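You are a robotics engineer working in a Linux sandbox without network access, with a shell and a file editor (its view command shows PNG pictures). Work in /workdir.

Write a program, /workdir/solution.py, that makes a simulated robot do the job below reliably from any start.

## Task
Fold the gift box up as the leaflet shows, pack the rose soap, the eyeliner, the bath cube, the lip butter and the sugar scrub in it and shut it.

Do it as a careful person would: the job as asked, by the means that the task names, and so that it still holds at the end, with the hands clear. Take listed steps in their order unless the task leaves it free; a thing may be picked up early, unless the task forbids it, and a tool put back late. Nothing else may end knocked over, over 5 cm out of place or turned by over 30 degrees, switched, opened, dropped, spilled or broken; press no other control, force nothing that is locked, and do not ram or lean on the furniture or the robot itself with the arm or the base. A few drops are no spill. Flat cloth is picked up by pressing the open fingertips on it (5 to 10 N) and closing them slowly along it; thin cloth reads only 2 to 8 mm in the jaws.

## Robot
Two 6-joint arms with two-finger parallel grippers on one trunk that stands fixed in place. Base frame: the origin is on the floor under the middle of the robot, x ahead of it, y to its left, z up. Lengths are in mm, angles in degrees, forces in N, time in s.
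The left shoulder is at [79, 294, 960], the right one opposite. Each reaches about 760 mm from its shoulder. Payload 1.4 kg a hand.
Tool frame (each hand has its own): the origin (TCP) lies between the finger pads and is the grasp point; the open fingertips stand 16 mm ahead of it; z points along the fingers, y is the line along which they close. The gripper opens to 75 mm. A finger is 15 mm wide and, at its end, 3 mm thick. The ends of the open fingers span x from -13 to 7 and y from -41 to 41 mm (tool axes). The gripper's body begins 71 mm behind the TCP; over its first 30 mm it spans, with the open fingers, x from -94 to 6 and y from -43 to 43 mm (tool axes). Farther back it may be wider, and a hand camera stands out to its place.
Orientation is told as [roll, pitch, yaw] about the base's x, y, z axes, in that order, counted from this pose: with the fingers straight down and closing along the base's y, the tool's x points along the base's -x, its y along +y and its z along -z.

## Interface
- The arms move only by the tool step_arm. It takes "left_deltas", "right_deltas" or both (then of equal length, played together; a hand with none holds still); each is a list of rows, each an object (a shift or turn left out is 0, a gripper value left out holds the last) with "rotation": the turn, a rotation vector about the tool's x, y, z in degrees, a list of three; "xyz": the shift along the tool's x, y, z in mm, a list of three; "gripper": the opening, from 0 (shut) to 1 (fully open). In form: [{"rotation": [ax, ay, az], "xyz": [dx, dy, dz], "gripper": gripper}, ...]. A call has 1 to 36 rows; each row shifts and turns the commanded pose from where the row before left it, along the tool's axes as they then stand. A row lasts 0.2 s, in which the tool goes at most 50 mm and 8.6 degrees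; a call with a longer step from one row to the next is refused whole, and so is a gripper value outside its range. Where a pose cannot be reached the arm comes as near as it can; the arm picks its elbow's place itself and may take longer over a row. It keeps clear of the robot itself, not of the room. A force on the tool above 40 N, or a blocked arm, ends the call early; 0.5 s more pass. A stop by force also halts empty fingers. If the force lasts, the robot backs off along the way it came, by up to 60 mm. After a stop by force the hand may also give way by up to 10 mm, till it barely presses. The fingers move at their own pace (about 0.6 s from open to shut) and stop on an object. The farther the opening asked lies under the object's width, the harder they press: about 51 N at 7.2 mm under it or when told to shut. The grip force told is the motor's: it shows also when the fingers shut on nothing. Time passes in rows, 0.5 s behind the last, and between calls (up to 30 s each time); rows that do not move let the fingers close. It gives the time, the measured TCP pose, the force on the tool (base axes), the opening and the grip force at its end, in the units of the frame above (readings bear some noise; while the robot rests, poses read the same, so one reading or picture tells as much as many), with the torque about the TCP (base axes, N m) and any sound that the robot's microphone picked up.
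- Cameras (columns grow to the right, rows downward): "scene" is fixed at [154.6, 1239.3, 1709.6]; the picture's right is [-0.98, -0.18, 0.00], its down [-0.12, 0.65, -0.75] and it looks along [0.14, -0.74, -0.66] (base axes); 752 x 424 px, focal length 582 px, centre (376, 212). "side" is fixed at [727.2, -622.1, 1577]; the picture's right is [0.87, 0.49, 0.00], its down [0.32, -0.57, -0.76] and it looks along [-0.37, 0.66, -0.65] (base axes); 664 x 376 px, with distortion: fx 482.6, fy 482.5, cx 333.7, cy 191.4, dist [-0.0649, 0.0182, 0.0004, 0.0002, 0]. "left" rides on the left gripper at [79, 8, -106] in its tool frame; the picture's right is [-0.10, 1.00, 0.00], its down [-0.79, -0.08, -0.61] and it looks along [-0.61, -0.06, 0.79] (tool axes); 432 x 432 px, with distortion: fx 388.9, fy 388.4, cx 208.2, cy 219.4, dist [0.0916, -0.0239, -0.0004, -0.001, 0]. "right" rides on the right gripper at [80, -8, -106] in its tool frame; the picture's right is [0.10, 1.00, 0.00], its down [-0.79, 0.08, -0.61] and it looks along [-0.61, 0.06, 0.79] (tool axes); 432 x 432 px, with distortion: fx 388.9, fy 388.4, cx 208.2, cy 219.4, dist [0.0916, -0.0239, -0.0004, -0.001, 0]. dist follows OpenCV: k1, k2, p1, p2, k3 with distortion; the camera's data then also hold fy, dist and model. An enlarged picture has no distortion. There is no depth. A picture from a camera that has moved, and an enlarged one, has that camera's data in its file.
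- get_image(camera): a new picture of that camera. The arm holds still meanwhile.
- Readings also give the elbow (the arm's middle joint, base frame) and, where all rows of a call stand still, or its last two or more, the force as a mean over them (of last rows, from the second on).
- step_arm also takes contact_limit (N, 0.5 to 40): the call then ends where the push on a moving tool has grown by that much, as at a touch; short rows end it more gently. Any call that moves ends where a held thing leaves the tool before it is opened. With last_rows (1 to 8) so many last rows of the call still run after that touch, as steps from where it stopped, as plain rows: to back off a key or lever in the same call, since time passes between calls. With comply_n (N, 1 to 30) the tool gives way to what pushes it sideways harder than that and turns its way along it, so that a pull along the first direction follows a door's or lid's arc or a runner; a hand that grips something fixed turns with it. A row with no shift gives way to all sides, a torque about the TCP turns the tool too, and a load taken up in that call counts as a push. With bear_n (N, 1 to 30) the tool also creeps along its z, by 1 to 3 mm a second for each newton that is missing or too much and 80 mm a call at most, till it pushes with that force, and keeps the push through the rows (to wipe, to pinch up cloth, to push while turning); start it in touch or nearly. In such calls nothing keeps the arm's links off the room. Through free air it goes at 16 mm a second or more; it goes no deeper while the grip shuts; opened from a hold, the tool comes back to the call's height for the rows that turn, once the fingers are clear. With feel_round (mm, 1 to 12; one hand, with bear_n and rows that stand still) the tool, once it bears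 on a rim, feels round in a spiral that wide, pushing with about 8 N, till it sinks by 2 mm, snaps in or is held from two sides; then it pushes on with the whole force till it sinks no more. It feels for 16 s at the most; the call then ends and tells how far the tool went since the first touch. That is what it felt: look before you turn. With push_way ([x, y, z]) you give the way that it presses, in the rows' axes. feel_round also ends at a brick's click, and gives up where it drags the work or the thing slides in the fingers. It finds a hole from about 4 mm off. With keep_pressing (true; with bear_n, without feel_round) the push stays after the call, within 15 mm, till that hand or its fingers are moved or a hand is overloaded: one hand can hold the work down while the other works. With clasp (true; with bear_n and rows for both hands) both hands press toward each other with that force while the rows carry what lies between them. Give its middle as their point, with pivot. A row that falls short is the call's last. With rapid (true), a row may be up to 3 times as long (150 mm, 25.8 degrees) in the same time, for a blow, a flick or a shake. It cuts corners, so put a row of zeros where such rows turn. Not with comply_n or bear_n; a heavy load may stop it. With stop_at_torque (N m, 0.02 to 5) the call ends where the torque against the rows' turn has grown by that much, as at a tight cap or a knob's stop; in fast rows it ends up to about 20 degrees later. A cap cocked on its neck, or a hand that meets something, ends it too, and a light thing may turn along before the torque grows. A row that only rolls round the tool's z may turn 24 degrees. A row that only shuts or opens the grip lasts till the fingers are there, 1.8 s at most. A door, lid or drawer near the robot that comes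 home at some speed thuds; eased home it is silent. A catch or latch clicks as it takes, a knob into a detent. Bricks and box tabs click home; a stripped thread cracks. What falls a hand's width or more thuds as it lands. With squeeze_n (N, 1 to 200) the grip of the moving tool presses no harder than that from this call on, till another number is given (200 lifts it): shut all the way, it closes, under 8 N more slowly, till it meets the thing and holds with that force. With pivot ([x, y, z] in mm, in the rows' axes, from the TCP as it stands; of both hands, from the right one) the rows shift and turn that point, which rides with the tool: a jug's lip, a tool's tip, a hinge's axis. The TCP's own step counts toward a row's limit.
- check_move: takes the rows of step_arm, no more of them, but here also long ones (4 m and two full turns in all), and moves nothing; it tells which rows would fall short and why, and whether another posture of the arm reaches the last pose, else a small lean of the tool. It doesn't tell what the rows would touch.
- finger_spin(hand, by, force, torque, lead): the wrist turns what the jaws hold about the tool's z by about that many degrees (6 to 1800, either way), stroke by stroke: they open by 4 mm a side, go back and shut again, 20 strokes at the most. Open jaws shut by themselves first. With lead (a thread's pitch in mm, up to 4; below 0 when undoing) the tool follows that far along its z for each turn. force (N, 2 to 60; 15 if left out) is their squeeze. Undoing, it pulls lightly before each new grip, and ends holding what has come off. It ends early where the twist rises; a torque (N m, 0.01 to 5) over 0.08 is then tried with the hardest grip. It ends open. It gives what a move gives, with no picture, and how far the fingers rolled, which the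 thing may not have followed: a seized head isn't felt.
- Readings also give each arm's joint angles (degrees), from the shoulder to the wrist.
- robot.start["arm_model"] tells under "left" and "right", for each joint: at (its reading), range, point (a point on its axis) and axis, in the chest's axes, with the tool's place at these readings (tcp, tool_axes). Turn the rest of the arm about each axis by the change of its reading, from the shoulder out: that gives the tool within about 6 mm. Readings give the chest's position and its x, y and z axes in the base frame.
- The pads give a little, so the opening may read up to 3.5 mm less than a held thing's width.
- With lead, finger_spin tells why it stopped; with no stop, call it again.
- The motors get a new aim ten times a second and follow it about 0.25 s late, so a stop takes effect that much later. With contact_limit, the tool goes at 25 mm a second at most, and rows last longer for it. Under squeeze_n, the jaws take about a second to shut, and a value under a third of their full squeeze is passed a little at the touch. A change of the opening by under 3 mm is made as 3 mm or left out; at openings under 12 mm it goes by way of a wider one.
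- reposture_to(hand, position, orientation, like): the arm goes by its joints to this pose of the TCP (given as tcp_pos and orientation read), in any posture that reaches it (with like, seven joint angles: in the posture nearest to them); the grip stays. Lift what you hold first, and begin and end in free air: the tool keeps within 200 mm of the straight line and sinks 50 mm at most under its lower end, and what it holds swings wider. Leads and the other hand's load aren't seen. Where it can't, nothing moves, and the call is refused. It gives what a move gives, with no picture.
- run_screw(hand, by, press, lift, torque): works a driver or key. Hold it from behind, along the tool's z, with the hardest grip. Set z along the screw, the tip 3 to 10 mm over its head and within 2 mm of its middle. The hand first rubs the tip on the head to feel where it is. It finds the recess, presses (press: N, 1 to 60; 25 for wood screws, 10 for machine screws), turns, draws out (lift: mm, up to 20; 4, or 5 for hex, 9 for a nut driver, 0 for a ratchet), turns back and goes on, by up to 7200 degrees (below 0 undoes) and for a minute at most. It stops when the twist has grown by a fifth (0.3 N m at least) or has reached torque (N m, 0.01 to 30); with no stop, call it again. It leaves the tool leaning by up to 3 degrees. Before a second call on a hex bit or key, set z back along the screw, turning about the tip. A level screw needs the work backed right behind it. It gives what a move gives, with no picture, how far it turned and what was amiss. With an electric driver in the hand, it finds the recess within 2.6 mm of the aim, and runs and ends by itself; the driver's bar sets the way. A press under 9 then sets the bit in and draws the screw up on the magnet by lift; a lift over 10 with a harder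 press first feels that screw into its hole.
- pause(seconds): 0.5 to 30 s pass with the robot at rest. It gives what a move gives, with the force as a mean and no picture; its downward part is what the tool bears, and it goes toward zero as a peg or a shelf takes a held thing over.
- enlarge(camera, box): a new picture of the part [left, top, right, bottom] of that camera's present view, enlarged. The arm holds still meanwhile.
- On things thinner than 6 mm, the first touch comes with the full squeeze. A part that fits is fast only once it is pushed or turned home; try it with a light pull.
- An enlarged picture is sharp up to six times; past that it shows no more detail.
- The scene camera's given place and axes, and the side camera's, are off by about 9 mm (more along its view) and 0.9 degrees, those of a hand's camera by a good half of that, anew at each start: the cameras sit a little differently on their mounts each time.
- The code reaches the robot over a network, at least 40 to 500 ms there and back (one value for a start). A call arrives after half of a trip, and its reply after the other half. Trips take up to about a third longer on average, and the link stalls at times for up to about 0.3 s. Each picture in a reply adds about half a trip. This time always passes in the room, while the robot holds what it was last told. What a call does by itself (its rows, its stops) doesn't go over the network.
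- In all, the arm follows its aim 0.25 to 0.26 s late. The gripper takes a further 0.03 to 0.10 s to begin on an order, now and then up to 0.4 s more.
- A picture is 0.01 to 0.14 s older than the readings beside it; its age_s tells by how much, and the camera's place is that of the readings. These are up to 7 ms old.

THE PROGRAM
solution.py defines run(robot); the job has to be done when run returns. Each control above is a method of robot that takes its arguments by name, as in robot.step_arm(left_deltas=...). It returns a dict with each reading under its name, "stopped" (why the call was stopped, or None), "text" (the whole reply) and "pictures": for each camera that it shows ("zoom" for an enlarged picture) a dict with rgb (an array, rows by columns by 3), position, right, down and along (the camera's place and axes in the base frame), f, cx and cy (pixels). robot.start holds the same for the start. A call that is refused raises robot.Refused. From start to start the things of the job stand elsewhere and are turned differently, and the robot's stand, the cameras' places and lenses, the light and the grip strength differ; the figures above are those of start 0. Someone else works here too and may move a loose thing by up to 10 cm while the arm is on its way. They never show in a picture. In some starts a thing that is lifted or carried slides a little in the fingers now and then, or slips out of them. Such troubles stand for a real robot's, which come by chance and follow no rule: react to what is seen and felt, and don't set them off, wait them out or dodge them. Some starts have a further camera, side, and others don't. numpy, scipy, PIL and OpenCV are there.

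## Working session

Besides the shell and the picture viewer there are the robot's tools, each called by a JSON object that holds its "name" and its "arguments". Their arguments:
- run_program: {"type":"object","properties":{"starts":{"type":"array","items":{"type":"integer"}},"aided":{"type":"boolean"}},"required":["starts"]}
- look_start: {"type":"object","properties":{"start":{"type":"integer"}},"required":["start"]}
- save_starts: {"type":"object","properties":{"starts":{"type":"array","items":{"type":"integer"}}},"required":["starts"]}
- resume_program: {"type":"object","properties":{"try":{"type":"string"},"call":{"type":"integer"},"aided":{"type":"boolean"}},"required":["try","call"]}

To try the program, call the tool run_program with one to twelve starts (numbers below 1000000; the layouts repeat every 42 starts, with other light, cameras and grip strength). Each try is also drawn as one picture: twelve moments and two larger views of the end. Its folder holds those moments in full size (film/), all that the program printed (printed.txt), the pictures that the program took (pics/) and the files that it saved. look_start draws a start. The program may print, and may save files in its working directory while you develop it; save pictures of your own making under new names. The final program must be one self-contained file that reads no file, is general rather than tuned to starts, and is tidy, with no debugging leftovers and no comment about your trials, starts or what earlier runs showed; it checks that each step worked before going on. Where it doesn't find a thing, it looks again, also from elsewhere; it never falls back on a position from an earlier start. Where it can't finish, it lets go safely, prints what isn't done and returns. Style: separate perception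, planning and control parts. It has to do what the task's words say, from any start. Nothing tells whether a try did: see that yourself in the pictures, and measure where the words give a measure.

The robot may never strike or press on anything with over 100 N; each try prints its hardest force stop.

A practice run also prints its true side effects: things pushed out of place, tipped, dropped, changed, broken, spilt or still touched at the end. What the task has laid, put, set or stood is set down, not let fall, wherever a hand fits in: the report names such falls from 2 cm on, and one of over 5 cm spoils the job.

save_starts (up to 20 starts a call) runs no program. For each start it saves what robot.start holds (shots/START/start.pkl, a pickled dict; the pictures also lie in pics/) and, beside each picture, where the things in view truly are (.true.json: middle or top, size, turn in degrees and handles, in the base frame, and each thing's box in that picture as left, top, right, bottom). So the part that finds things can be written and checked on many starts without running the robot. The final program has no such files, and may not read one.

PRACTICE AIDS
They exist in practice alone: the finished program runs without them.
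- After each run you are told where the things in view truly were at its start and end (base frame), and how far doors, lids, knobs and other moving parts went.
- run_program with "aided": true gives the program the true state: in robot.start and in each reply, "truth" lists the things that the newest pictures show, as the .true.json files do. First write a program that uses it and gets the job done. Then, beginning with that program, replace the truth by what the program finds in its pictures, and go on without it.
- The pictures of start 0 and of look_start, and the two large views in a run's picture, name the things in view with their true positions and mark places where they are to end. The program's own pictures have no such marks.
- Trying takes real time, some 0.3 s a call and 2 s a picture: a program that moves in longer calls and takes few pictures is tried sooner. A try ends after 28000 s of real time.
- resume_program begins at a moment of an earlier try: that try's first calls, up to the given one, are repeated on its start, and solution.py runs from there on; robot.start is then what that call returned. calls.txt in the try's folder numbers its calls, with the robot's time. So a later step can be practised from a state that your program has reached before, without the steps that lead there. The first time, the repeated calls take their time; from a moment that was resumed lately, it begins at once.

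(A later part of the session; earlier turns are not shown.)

```bash
cd /workdir; cat src/g_paths.py src/h_folds.py
```

```text
# ======================================================================================
# Planning: free space
# ======================================================================================

NO_FORCE = np.zeros(3)
JOINT_COST = np.array([1.0, 1.0, 0.9, 0.6, 0.5, 0.3])
PARKED = np.array([-65.0, -5.0, 100.0, 70.0, 90.0, 0.0])


@dataclass(frozen=True, eq=False)
class Step:
    """A point on a hand's way: its true pose, its opening, and the force that a point of it presses with."""
    pose: Pose
    opening: float
    force: np.ndarray = field(default_factory=NO_FORCE.copy)
    contact: np.ndarray = field(default_factory=NO_FORCE.copy)

    def shifted(self, shift):
        return replace(self, pose=self.pose.shifted(shift))

    def pressing(self, force):
        return replace(self, force=force)

    def toward(self, other, share):
        return Step(self.pose.toward(other.pose, share), *[(1 - share) * getattr(self, name) + share * getattr(other, name)
                                                           for name in ("opening", "force", "contact")])

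    def line(self, other, count):
        return [self.toward(other, (i + 1) / count) for i in range(count)]


def finger_lead(axes, toward, depth):
    """How far the shut fingers, at a depth behind their end, stand ahead of that end in a direction."""
    way = toward @ axes
    return depth * (0.84 * max(-way[0], 0) + 0.16 * abs(way[1]) - way[2])


def fingertip_at(point, axes, toward, force=0.0):
    """The step at which the shut fingers, pushing toward a direction, touch a point."""
    contact = np.clip(30 * toward @ axes, [-7, -2.5, 0], [7, 2.5, 0])
    return Step(Pose.placing(contact, point, axes), 0.0, force * toward, contact)


def between_arms(centres, others):
    """Distance of spheres' centres to the spheres of the other arm, beyond a margin."""
    return (spatial.distance.cdist(centres.reshape(-1, 3), others) - RADII).min(1).reshape(centres.shape[:-1]) - 22


@dataclass(frozen=True, eq=False)
class World:
    """What the arms have to keep clear of."""
    box: Box
    leaflet: np.ndarray
    gifts: list
    models: dict
    postures: dict
    openings: dict
    doubts: dict

    def with_arm(self, side, posture, opening):
        return replace(self, postures={**self.postures, side: posture}, openings={**self.openings, side: opening})

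    def without(self, gift):
        return replace(self, gifts=[other for other in self.gifts if other is not gift])

    def clearance(self, side, postures, opening, work=None, load=0.0):
        """The least room around an arm in each posture, beyond the margins.

        `work` names the panels that the fingers of a working hand may touch; they may touch the table, too.
        `load` is how far a held thing stands out of the fingers.
        """
        postures, free = np.atleast_2d(postures), work is None
        centres = self.models[side].spheres(postures, opening)
        radii = RADII + load * FINGERS + self.doubts[side]
        panels = np.full(centres.shape[:2], 100.0)
        low = centres[..., 2] - radii < self.box.corners()[:, 2].max() + 60
        touched = np.outer(np.isin(NAMES, work or ()), np.broadcast_to(FINGERS, low.shape)[low])
        panels[low] = np.where(touched, 100, self.box.distances(centres[low])).min(0)
        room = [panels - (10 if free else 2), centres[..., 2] - TABLE_Z - (10 if free else np.where(FINGERS, -np.inf, 5)),
                beyond_leaflet(centres, self.leaflet) - 20, np.where(UPPER_ARM, np.inf, beyond_trunk(centres) - 5)]
        room += [gift.distance(centres) - (10 if free else 3) for gift in self.gifts]
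        if self.postures[OTHER[side]] is not None:
            other = self.models[OTHER[side]].spheres(self.postures[OTHER[side]], self.openings[OTHER[side]])
            room.append(between_arms(centres, other))
        own = np.linalg.norm(centres[:, HAND, None] - centres[:, None, UPPER_ARM], axis=-1) - RADII[HAND, None] - RADII[UPPER_ARM]
        return np.min([(np.min(room, 0) - radii).min(1), own.min((1, 2)) - 15, 2 * (joint_room(postures) - 3)], 0)

    def room(self, side, steps, work=None):
        """The least room on a hand's way; negative if it can't be gone."""
        model, openings, postures = self.models[side], [step.opening for step in steps], []
        for step in steps:
            postures.append(model.posture(step.pose))
            if joint_room(postures[-1]) < 3:
                return 2 * (joint_room(postures[-1]) - 3)
        aims = np.array([posture + model.give(posture, step.force, step.contact) for posture, step in zip(postures, steps)])
        trunk = beyond_trunk(arm_spheres(side, aims, openings)[:, ~UPPER_ARM]) - RADII[~UPPER_ARM]
        return min(self.clearance(side, postures, openings, work).min(), trunk.min() - 10, 2 * joint_room(aims).min() - 2)

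    def spheres(self, side, steps):
        model = self.models[side]
        return model.spheres(np.array([model.posture(step.pose) for step in steps]), [step.opening for step in steps])

    def effort(self, side, step):
        """How far an arm has to turn its joints to get to a step."""
        return np.abs((self.models[side].posture(step.pose) - self.postures[side]) * JOINT_COST).max()

    def stiffness(self, side, step):
        return self.models[side].stiffness(self.models[side].posture(step.pose))

    def route(self, side, goal, opening, load=0.0):
        """Postures that lead an arm to a goal through free space, or None."""
        start, random = self.postures[side], np.random.default_rng(0)
        ends = np.array([start, goal])
        tight = np.minimum(self.clearance(side, ends, opening, load=load) - 1, 0)

        def free_part(a, b):
            way = np.linspace(a, b, int(np.abs((b - a) * JOINT_COST).max() / 2) + 2)[1:]
            allowed = np.minimum((tight + 0.5 * np.abs((way[:, None] - ends) * JOINT_COST).max(-1)).min(1), 0)
            blocked = np.flatnonzero(self.clearance(side, way, opening, load=load) < allowed)
            return (way[max(blocked[0] - 2, 0)] if blocked[0] > 1 else None, False) if len(blocked) else (b, True)

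        def extend(tree, target):
            branch = min(tree, key=lambda path: np.linalg.norm((path[-1] - target) * JOINT_COST))
            end, whole = free_part(branch[-1], target)
            if end is not None:
                tree.append(branch + [end])
            return end is not None, whole

        trees = [[start]], [[goal]]
        path = [start, goal] if free_part(start, goal)[1] else None
        for attempt in range(400):
            if path:
                break
            grown, met = trees[attempt % 2], trees[1 - attempt % 2]
            target = grown[0][0] + random.normal([0, -12, -6, 8, 0, 0], 6 + attempt / 6)
            if extend(grown, np.clip(target, JOINT_LOW + 4, JOINT_HIGH - 4))[0] and extend(met, grown[-1][-1])[1]:
                path = trees[0][-1] + trees[1][-1][-2::-1]
        while path and (skips := [i for i in range(1, len(path) - 1) if free_part(path[i - 1], path[i + 1])[1]]):
            del path[skips[0]]
        return path and path[1:]


def lookouts(world, side, targets, count=60):
    """Free postures from which a hand's camera sees one of some points."""
    random, postures = np.random.default_rng(1), []
    for _ in range(12 * count):
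        axes = turn([*random.uniform(-45, 45, 2), 0]) @ hand_axes(heading(random.uniform(0, 360)))
        sight = axes @ LENS_ALONG[side]
        eye = targets[random.integers(len(targets))] - sight * random.uniform(190, 330)
        posture = world.models[side].posture(Pose.placing(LENS[side], eye, axes))
        if sight[2] < -0.55 and joint_room(posture) > 8:
            postures.append(posture)
    postures = np.reshape(postures, (-1, 6))
    return postures[world.clearance(side, postures, JAWS) > 5][:count] if len(postures) else postures


# ======================================================================================
# Planning: folding with one hand
# ======================================================================================
# A crease keeps about two thirds of what it is bent beyond 15 degrees, so each flap is bent well past upright.

HOLD = 21.0
HOVER = 72.0


def rest_angle(peak):
    return max(0.65 * (peak - 15), 0.0)


@dataclass(frozen=True)
class Flap:
    """A flap that one hand can fold: the panel it hangs on, its creases, and spots on its crease and edge."""
    parent: str
    creases: tuple
    hinge: tuple
    edge: tuple
    spots: tuple
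    peak: float

    def section(self, box, spot=0.0):
        """Point on the crease, outward direction, length and angle of the flap at a spot along it."""
        outward = flat(PANELS[self.creases[0]].outward)
        along = spot * np.abs(cross(outward, UP))[:2]
        hinge, edge = box.on(self.parent, *(self.hinge + along)), box.on(self.creases[-1], *(self.edge + along))
        outward, chord = box.axes @ outward, edge - hinge
        return hinge + UP * CARD / 2, outward, np.linalg.norm(chord), np.degrees(np.arctan2(chord[2], chord @ outward))

    def angle(self, box):
        return self.section(box)[3]


FLAPS = {"inner": Flap("front", ("top", "inner"), (0, -139.5), (0, -197.4), (0, -12, 12), 150),
         "tuck": Flap("lid", ("tuck",), (0, 302.4), (0, 347.3), (0, -25, 25), 112)}
for _name, _sign in (("right", 1), ("left", -1)):
    FLAPS[_name + " side"] = Flap("base", (_name + " side",), (81.5 * _sign, 0), (134.6 * _sign, 0), (0, -40, 40), 148)
    FLAPS[_name + " wing"] = Flap("lid", (_name + " wing",), (76.8 * _sign, 237), (122.2 * _sign, 237), (0, -25, 25), 150)


@dataclass(frozen=True, eq=False)
class Stroke:
    """One hand bends a flap: the inner finger holds the card down, the outer one carries the flap's edge up.

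    The hand tilts, as far as `top`, about the inner fingertip, which stands `inside` the crease.
    """
    side: str
    flap: Flap
    hinge: np.ndarray
    outward: np.ndarray
    length: float
    angle: float
    top: float
    lean: float
    flip: int

    def at(self, tilt, width, load=0.0):
        contact = np.array([7 * np.sign(self.lean), -self.flip * (width / 2 + 2.5), 0])
        anchor = self.hinge - self.outward * (self.inside + 2.5)
        return Step(Pose.placing(contact, anchor, hand_axes(self.outward, tilt, self.lean, self.flip)), width, -load * UP, contact)

    @property
    def hover(self):
        return self.start.shifted(UP * HOVER)

    def press(self):
        return self.start.pressing(-7 * UP).line(self.start.pressing(-self.load * UP), 2)

    def release(self):
        opened = self.at(self.last_tilt, JAWS)
        return (self.steps()[-1].line(opened.pressing(-7 * UP), 4) + [opened]
                + opened.line(self.at(self.last_tilt / 2, JAWS).shifted(UP * HOVER / 2), 4) + [replace(self.hover, opening=JAWS)])

    def key_steps(self):
        return [self.at(self.top + 4, self.start.opening, self.load), self.start.pressing(-self.load * UP), self.at(self.top, JAWS), self.hover]


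class Pry(Stroke):
    """The stroke for a flap that lies low: its edge is squeezed toward the crease and sticks to the outer pad."""
    inside, load, squeeze, best_top = 2.0, HOLD, 14.0, 50

    @property
    def span(self):
        return self.inside + self.length * cosd(self.angle)

    @property
    def first_tilt(self):
        """The tilt at which the inner fingertip is on the card and the outer one on the table."""
        return -np.degrees(CARD / (self.span + 7))

    @property
    def last_tilt(self):
        return self.top

    @property
    def start(self):
        return self.at(self.first_tilt, self.span + 7)

    @property
    def peak(self):
        return self.angle + self.top

    def steps(self):
        gripped = self.at(self.first_tilt, self.span, HOLD)
        seated = replace(gripped, contact=gripped.contact * [1, -1, 1])
        way = [self.start.pressing(-HOLD * UP), gripped]
        if self.angle < 4:
            way += gripped.line(seated, 2) + seated.line(gripped, 2)
        way += [self.at(tilt, self.span - 2, HOLD) for tilt in (0, 4, 8, 13, *np.linspace(18, self.top, int(self.top / 7)))]
        return [replace(step, opening=self.span - 18) for step in way]


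class Sweep(Stroke):
    """The stroke for a flap that stands half up: the outer finger sweeps it over toward the inner one."""

    @property
    def squeeze(self):
        return 17.0 if self.flap.peak > 100 else 6.0

    @property
    def load(self):
        return HOLD if self.inside < 36 else 14.0

    @property
    def best_top(self):
        return 25 if self.flap.peak < 100 else 45 if self.inside < 36 else 35

    @property
    def inside(self):
        return min(JAWS - 7 - self.length * cosd(self.angle), self.length + 4, 52)

    @property
    def last_tilt(self):
        return self.bends()[-1][0]

    @property
    def start(self):
        return self.at(0, JAWS)

    @property
    def peak(self):
        return self.flap.peak if self.inside * sind(self.top) > 16 else min(self.flap.peak, 92 + self.top)

    def width(self, tilt, angle):
        """The jaws' width at which the outer finger holds the flap at an angle."""
        if angle - tilt <= 90:
            return self.inside * cosd(tilt) + self.length * cosd(angle - tilt) + 1.5 * sind(angle - tilt) - 3 * sind(tilt)
        return (self.inside * sind(angle) + 1.5) / sind(angle - tilt)

    def bends(self):
        """Tilt of the hand and angle of the flap along the stroke; at first the flap's edge sticks to the pad."""
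        tilts = np.linspace(0, self.top, int(self.top / 4) + 2)
        carried = tilts + np.degrees(np.arcsin(np.minimum(sind(self.angle) + self.inside * sind(tilts) / self.length, 0.8)))
        way = [(tilt, max(angle, self.angle)) for tilt, angle in zip(tilts, carried) if angle < self.peak]
        radius = 0.72 * self.length
        for angle in np.linspace(way[-1][1], self.peak, int((self.peak - way[-1][1]) / 5) + 2)[1:]:
            tilt = np.degrees(np.arctan2(radius * sind(angle), self.inside + radius * cosd(angle)))
            way.append((min(self.top, tilt) if angle > 130 else self.top, angle))
        return way

    def steps(self):
        way = []
        for tilt, angle in self.bends():
            over = np.clip((angle - 100) / 40, 0, 1)
            step = self.at(tilt, self.width(tilt, angle), self.load + over * (HOLD + 2 - self.load))
            way.append(replace(step, opening=max(step.opening - 8 - 8 * over, 0)))
        return self.start.pressing(-self.load * UP).line(way[0], 3) + way[1:]


def plan_stroke(world, flap, side="left"):
    """The stroke that bends a flap well, in a posture in which the arm is not too stiff to dose its push; or None."""
    best, best_score = None, -np.inf
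    kind = Pry if flap.angle(world.box) < 30 else Sweep
    for lean, spot, flip in itertools.product((0, 15, -15, 30), flap.spots, (1, -1)):
        stroke = kind(side, flap, *flap.section(world.box, spot), 0, lean, flip)
        if joint_room(world.models[side].posture(stroke.start.pose)) < 3:
            continue
        cost = (0.4 * abs(lean) + 0.04 * abs(spot) + 0.04 * world.effort(side, stroke.hover)
                + (12 if kind is Pry else 6) * max(world.stiffness(side, stroke.start) - 1.8, 0))
        for top in range(stroke.best_top, 20, -5):
            if top - cost + 3 <= best_score:
                break
            stroke = replace(stroke, top=top)
            room = world.room(side, stroke.key_steps(), (flap.parent, *flap.creases))
            if room > 0 and top - cost + 0.3 * min(room, 10) > best_score:
                best, best_score = stroke, top - cost + 0.3 * min(room, 10)
    return best
```

```bash
cd /workdir; cat src/i_pairs.py src/j_lid.py
```

```text
# ======================================================================================
# Planning: folding with two hands
# ======================================================================================

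@dataclass(frozen=True, eq=False)
class Move:
    """What one hand does: it comes from `hover` to the first of its steps; `work` names the panels it may touch."""
    side: str
    hover: Step
    steps: list
    work: tuple
    cost: float
    boxes: list = None

    def key_steps(self):
        return self.steps[:-1:max(len(self.steps) // 8, 1)] + [self.steps[-1], self.hover]

    def room(self, world):
        if not self.boxes:
            return world.room(self.side, self.key_steps(), self.work)
        room = replace(world, box=self.boxes[0]).room(self.side, [self.hover, self.steps[0]], self.work)
        for i in np.linspace(len(self.steps) - 1, 0, 5).astype(int)[:-1]:
            if room > 0:
                room = min(room, replace(world, box=self.boxes[i]).room(self.side, [self.steps[i]], self.work))
        return room


def feasible(world, moves, count):
    """The cheapest moves that an arm can make if the other one is out of the way, with their cost and spheres."""
    found = []
    for move in sorted(moves, key=lambda move: move.cost):
        room = move.room(world.with_arm(OTHER[move.side], None, 0))
        if room > 0:
            cost = move.cost + 0.05 * world.effort(move.side, move.hover) - 0.5 * min(room, 12)
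            found.append((cost, move, world.spheres(move.side, move.key_steps())))
            if len(found) == count:
                break
    return found


def plan_pair(world, holds, moves):
    """The best pair of a hold for one hand and a move for the other, or None."""
    best, best_cost, pairs = None, np.inf, []
    for side in SIGN:
        if found := feasible(world, [move for move in moves if move.side == side], 30):
            pairs += itertools.product(feasible(world, [hold for hold in holds if hold.side != side], 200), found)
    for (hold_cost, hold, holding), (move_cost, move, moving) in sorted(pairs, key=lambda pair: pair[0][0] + pair[1][0]):
        if hold_cost + move_cost - 10 >= best_cost:
            break
        room = (between_arms(moving, holding[0]) - RADII).min()
        if room > 0 and hold_cost + move_cost - 0.5 * min(room, 20) < best_cost:
            best, best_cost = (hold, move), hold_cost + move_cost - 0.5 * min(room, 20)
    return best


def holds_on(box, side, spots, force):
    """Ways to press panels that lie on the table down with the shut fingers; a spot is panel, u, v and cost."""
    holds = []
    for (name, u, v, cost), yaw, lean in itertools.product(spots, range(0, 360, 30), (0, 15, -15, 28, -28)):
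        step = fingertip_at(box.at(u, v, CARD), hand_axes(heading(yaw), 0, lean), -UP, force)
        hover = step.pressing(NO_FORCE).shifted(UP * HOVER)
        holds.append(Move(side, hover, [step], (name, "front", "top"), cost + 0.5 * abs(lean)))
    return holds


def ear_pushes(box, side, ear, peak):
    """Ways to push an ear round with the shut fingers.

    At first the fingertips lead and push low, or else the side wall would tip in and jam the ear on the card below.
    """
    signs = np.sign(PANELS[ear].hinge)
    angles = np.linspace(box[ear] - 24, peak, int((peak - box[ear]) / 12) + 4)
    bent = [box.bent({ear: angle}) for angle in angles]
    touches = [(b.on(ear, *signs * [81.5 + 12, 83.2 + 44], -CARD / 2), b.rotations[INDEX[ear], :, 2]) for b in bent]
    touches = [(flat(point, max(point[2], TABLE_Z + 11)), toward) for point, toward in touches]
    outward, inward = signs[0] * box.axes[:, 0], -signs[1] * box.axes[:, 1]
    moves = []
    for yaw, lean, slant in itertools.product(range(-120, 121, 20), (0, 12, -12, 24), (0, 8, 16, -10)):
        upright = hand_axes(turn(UP * yaw) @ cross(inward, UP), 0, lean)
        slanted = [turn(cross(UP, outward) * slant * np.clip((100 - angle) / 70, 0, 1)) @ upright for angle in angles]
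        early = max(finger_lead(axes, unit(flat(toward)), 38) for axes, (_, toward) in zip(slanted[1:5], touches[1:]))
        leads = [max(finger_lead(axes, toward, 38), 0) for axes, (_, toward) in zip(slanted, touches)]
        if max(leads) < 26:
            steps = [fingertip_at(point - toward * lead, axes, toward, 0.01 * max(angle, 0))
                     for (point, toward), lead, axes, angle in zip(touches, leads, slanted, angles)]
            cost = 0.2 * abs(lean) + 0.1 * abs(slant) + 0.4 * max(leads[5:], default=0) + max(early + 2, 0)
            moves.append(Move(side, steps[0].shifted(UP * 60), steps, (ear,), cost))
    return moves


# Angles of the front wall, its top and the inner wall; how far out the finger bears on that; tilt and opening of the hand.
ROLL = ((50, 3, 20, 24, 42, 0), (70, 3, 20, 27, 30, 0), (86, 4, 22, 29, 15, 0), (89, 13, 38, 30, 10, 26), (87, 28, 42, 33, 8, 46),
        (85, 36, 56, 36, 5, 52), (85, 38, 75, 37, 0, 52), (86, 42, 92, 38, 0, 46), (88, 46, 106, 39, 0, 36), (89, 52, 116, 41, 0, 24),
        (90, 58, 120, 43, 0, 13))
CREASE = 120.0  # the moment at which a long crease yields, in N mm


def front_rolls(box, side, spots=(0, -12, 12), leans=(0, 15, -15, 30, -30)):
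    """Ways to raise the front wall and roll the inner wall over the ears.

    The shut fingers lift the flap and carry it up. Then the jaws open: the inner finger wipes the inner wall over and
    down, starting near its root so that the wall's top bends first, and the outer one comes down behind the wall.
    """
    outward = -box.axes[:, 1]
    _, reach, height = box.local(box.on("inner", 0, -197.4, -CARD / 2))
    low = max(height / 2 - 2, 4)
    keys = [(box.at(0, v, up), NO_FORCE, tilt, 0) for v, up, tilt in ((reach - 10, low, 45), (reach + 8, low, 45), (-168, 28, 48))]
    for front, top, inner, radius, tilt, opening in ROLL:
        bent = box.bent({"front": front, "top": top, "inner": inner})
        slope = front + top + inner
        wipe = np.clip(abs(slope - 180) / 60, 0, 0.5)
        force = np.array([0, -wipe, 1]) * CREASE / (radius + 7) if opening else UP * CREASE / (radius + 60)
        keys.append((bent.on("inner", 0, -146.3 - radius, -CARD / 2 - 2.5 * max(sind(slope - tilt), 0)),
                     bent.rotations[INDEX["inner"]] @ force, tilt, opening))
    moves = []
    for u, lean, flip in itertools.product(spots, leans, (1, -1)):
        steps = []
        for point, force, tilt, opening in keys:
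            contact = np.array([7 * np.sign(lean), -flip * opening / 2, 0])
            pose = Pose.placing(contact, point + u * box.axes[:, 0], hand_axes(outward, -tilt, lean, flip))
            steps.append(Step(pose, opening, force, contact))
        moves.append(Move(side, steps[0].shifted(UP * 45), steps + [replace(steps[-1], opening=0)],
                          ("front", "top", "inner", "left front ear", "right front ear"), 0.2 * abs(u) + 0.4 * abs(lean)))
    return moves


def drags(box, side, place):
    """Ways to slide the box to a place with the open fingertips."""
    count = int(max(np.linalg.norm((place - box.place)[:2]) / 12, abs(place[2] - box.place[2]) / 3)) + 2
    boxes = [box.moved(between) for between in np.linspace(box.place, place, count)]
    spots = [(u, v) for u in (0, -40, 40) for v in (0, -40, 40)]
    if box["back"] < 5 and box["lid"] < 5:
        spots += [(0, 110), (0, 190), (-35, 190)]
    if box["left side"] < 5 and box["front"] < 5:
        spots += [(-90, 0), (-90, 40), (-90, -40), (0, -100), (-35, -100)]
    moves, lying = [], tuple(name for name in NAMES if box.corners([name])[:, 2].max() < FLOOR_Z + 2)
    for (u, v), yaw, lean in itertools.product(spots, range(0, 360, 30), (0, 15, -15, 30)):
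        contact = np.array([7.0 * np.sign(lean), 0, 0])
        poses = [Pose.placing(contact, b.at(u, v, CARD), b.axes @ hand_axes(heading(yaw), 0, lean)) for b in boxes]
        pull = (poses[-1].point - poses[0].point) / max(np.linalg.norm(poses[-1].point - poses[0].point), 15)
        steps = [Step(pose, JAWS, 12 * (0.4 * pull - UP), contact) for pose in poses]
        moves.append(Move(side, Step(poses[0], JAWS).shifted(UP * HOVER), steps, lying, 0.05 * np.hypot(u, v - 40) + 0.4 * abs(lean), boxes))
    return moves


# ======================================================================================
# Planning: the lid
# ======================================================================================

LID_LENGTH = 162.9
HALF_SHUT, TUCKED = 155.0, 171.0
FRONT_WALL = ("front", "top", "inner", "left front ear", "right front ear")


def slanted(axes, toward, angle):
    """A hand's axes with the wrist swung toward a level direction."""
    return turn(cross(UP, toward) * angle) @ axes


def swung(box, angle):
    """The box with the lid swung up from the table: first the back wall rises, then the lid bends. At 180 it is shut."""
    return box.bent({"back": min(angle, 90), "lid": max(angle - 90, 0)})


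def lid_lifts(box, side, peak=62):
    """Ways to take the lid by its tuck, lift it off the table with the back wall, and let it down till it rests."""
    angles = np.r_[np.linspace(box["back"], peak, 14), np.linspace(peak, rest_angle(peak), 6)[1:]]
    boxes = [box.bent({"back": angle, "tuck": min(box["tuck"], max(110 - angle, box["tuck"] - 20))}) for angle in angles]
    moves = []
    for u, lean, flip in itertools.product((0, -35, 35), (0, 15, -15, 30, -30), (1, -1)):
        steps = [Step(Pose(b.on("tuck", u, 302.4 + 20) + b.rotations[INDEX["lid"], :, 1] * b["back"] / 30,
                           hand_axes(box.axes[:, 1], b["back"] + b["lid"] + b["tuck"] - 90, lean, flip)), 0) for b in boxes]
        steps[0] = replace(steps[0], opening=24)
        moves.append(Move(side, Step(steps[0].pose.backed(50), 24), steps, ("tuck",), 0.1 * abs(u) + 0.4 * abs(lean), boxes))
    return moves


def lid_push(box, axes, u, reach):
    """The step at which the shut fingers bear on the outside of the lid, `reach` from its crease."""
    toward = box.rotations[INDEX["lid"], :, 2]
    lead = max(finger_lead(axes, toward, LID_LENGTH - reach), 0)
    return fingertip_at(box.on("lid", u, 139.5 + reach, -CARD / 2 - lead), axes, toward, CREASE / reach)


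def lid_pushes(box, side, until):
    """Ways to push the lid up and over from behind."""
    angles = np.linspace(box["back"] + box["lid"] - 8, until, 25)
    boxes = [swung(box, angle) for angle in angles]
    moves = []
    for u, yaw, slant in itertools.product((0, 30, -30), range(0, 360, 30), (35, 25, 45)):
        upright = box.axes @ hand_axes(heading(yaw))
        steps = [lid_push(b, slanted(upright, box.axes[:, 1], np.interp(angle, (100, 150), (slant, 20))), u, 130)
                 for angle, b in zip(angles, boxes)]
        lead = finger_lead(steps[0].pose.axes, boxes[0].rotations[INDEX["lid"], :, 2], 33)
        moves.append(Move(side, steps[0].pressing(NO_FORCE).shifted(25 * (UP + box.axes[:, 1])), steps, ("lid", "tuck"),
                          0.1 * abs(u) + 0.3 * abs(slant - 35) + 0.5 * lead, boxes))
    return moves


def ridge_holds(box, side):
    """Ways to hold the box down by the top of its front wall, leaning out of the lid's way."""
    holds = []
    for u, yaw, slant in itertools.product((0, -30, 30), range(0, 360, 30), (28, 22)):
        axes = slanted(box.axes @ hand_axes(heading(yaw)), -box.axes[:, 1], slant)
        step = fingertip_at(box.at(u, -83, 56), axes, -UP, 15)
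        boxes = [swung(box, angle) for angle in (110, 125, 135, 145)]
        holds.append(Move(side, step.pressing(NO_FORCE).shifted(UP * 30), [step] * 4, FRONT_WALL,
                          0.1 * abs(u) + 0.5 * finger_lead(axes, box.axes[:, 1], 30), boxes))
    return holds


def tuck_pushes(box, side, peak=108):
    """Ways to push the tuck in while the lid is held half shut, and to go down with it till its end is in the box."""
    first = box["back"] + box["lid"]
    keys = [(first, angle, 30) for angle in np.linspace(box["tuck"] - 28, peak, 10)]
    keys += [(angle, peak, reach) for angle, reach in np.linspace((first, 30), (TUCKED, 20), 8)[1:]]
    boxes = [swung(box, angle).bent({"tuck": tuck}) for angle, tuck, _ in keys]
    moves = []
    for u, yaw, slant in itertools.product((0, -25, 25), range(0, 360, 30), (28, 20, 36)):
        axes = slanted(box.axes @ hand_axes(heading(yaw)), -box.axes[:, 1], slant)
        steps = [fingertip_at(b.on("tuck", u, 302.4 + reach, -CARD / 2), axes, b.rotations[INDEX["tuck"], :, 2],
                              CREASE / reach * np.clip((tuck - box["tuck"]) / 70, 0, 1)) for b, (_, tuck, reach) in zip(boxes, keys)]
        lead = finger_lead(axes, box.axes[:, 1], 30)
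        if lead < -4:
            moves.append(Move(side, steps[0].shifted(UP * 25), steps, ("tuck", "lid") + FRONT_WALL,
                              0.1 * abs(u) + 0.3 * abs(slant - 28) + 0.5 * lead, boxes))
    return moves


# ======================================================================================
# Planning: the gifts
# ======================================================================================

BEDS = {"rose soap": (-28, 36), "eyeliner": (0, -48), "bath cube": (34, 36), "lip butter": (-30, -11), "sugar scrub": (29, -10)}
LOW_CARRY, HIGH_CARRY = 30.0, 68.0


@dataclass(frozen=True, eq=False)
class Grip:
    """A hand's hold on a gift: the bearing of the jaws in the gift's axes, and the hand's lean."""
    side: str
    gift: Gift
    across: float
    lean: float

    @property
    def width(self):
        return self.gift.size[0 if self.across % 180 == 0 else 1]

    def step(self, place, level, opening=0.0):
        """Where the hand is when the gift lies at a place."""
        axes = hand_axes(heading(place[2] + self.across), 0, self.lean)
        height = 4 + 6 * cosd(self.lean) + 7 * abs(sind(self.lean))
        return Step(Pose.placing([0, 0, -6], flat(place, level + height), axes), opening)

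    def around(self, gap):
        return self.step(self.gift.place, self.gift.level, min(self.width + 2 * gap, JAWS))


def grips(world, gift):
    """The holds that can be taken on a gift where it lies, each with its cost."""
    found = []
    bearings = range(0, 360, 30) if gift.round else (90, 270, 0, 180) if gift.size[0] < 62 else (90, 270)
    for side, across, lean in itertools.product(SIGN, bearings, (0, 15, -15, 30, -30, 42, -45)):
        grip = Grip(side, gift, across, lean)
        step = grip.around(9)
        room = world.without(gift).with_arm(OTHER[side], None, 0).room(side, [step, step.shifted(UP * 50)], ("base",))
        if room > 0:
            found.append((0.5 * abs(lean) + 0.5 * grip.width - 0.5 * min(room, 10) + 0.03 * world.effort(side, step), grip))
    return sorted(found, key=lambda pair: pair[0])


def carry_way(world, grip, place, level):
    """Steps that take a gift low over the table, and over the wall of the box where they must, to a place; or None."""
    gift, box = grip.gift, world.box
    start, goal = np.r_[gift.place, gift.level], np.r_[place, level]
    radius = gift.size[0] / 2 if gift.round else np.hypot(*gift.size[:2]) / 2
    middle = (start + goal)[:2] / 2
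    for via in (middle, box.at(0, -160)[:2], middle - [80, 0], middle - [160, 60]):
        legs = np.linalg.norm([via - start[:2], goal[:2] - via], axis=1)
        count = int(max(legs.sum() / 18, abs(goal[2] - start[2]) / 7)) + 3
        way = np.linspace(start, goal, count)
        for axis in (0, 1):
            way[:, axis] = np.interp(np.linspace(0, legs.sum(), count), (0, legs[0], legs.sum()), (start[axis], via[axis], goal[axis]))
        centres = np.c_[way[:, :2], np.full(count, TABLE_Z + LOW_CARRY + 10)]
        way[:, 3] = TABLE_Z + np.interp(box.distances(centres).min(0) - radius, (30, 75), (HIGH_CARRY, LOW_CARRY))
        centres[:, 2] = way[:, 3] + radius
        if min(beyond_leaflet(centres - UP * radius, world.leaflet).min() - 15, box.distances(centres).min() - 4) < radius:
            continue
        way = np.r_[np.linspace(start, way[0], 4)[1:-1], way, np.linspace(way[-1], goal, 5)[1:]]
        steps = [grip.step(point[:3], point[3], grip.width) for point in way]
        if world.room(grip.side, steps[::-2], ("base",)) > 0:
            return [replace(step, opening=0) for step in steps]
    return None


def plan_carry(world, gift, goals, level, holds=None):
    """The best hold on a gift and the way on which it takes the gift to one of some places (x, y, yaw, cost), or None."""
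    options = []
    for cost, grip in holds or grips(world, gift):
        free = world.without(gift).with_arm(OTHER[grip.side], None, 0)
        for *place, extra in goals:
            for turned in wrap(place[2] - gift.place[2]) + np.array([0, -360, 360]):
                if abs(turned) < 200:
                    options.append((cost + extra + 0.03 * abs(turned), grip, free, np.r_[place[:2], gift.place[2] + turned]))
    best, best_cost = None, np.inf
    for cost, grip, free, place in sorted(options, key=lambda option: option[0]):
        if cost - 12 >= best_cost:
            break
        released = grip.step(place, level, grip.width + 8)
        room = free.room(grip.side, [released, released.shifted(UP * HOVER)], ("base",))
        if room > 0 and cost - 2 * min(room, 6) < best_cost and (steps := carry_way(free, grip, place, level)):
            best, best_cost = (grip, place, steps), cost - 2 * min(room, 6)
    return best


def beds(box, gift):
    """Places for a gift in the box, with their costs."""
    turns = range(0, 360, 30) if gift.round else (0, 180)
    return [(*box.at(*BEDS[gift.name])[:2], box.place[2] + turned, 0) for turned in turns]
```

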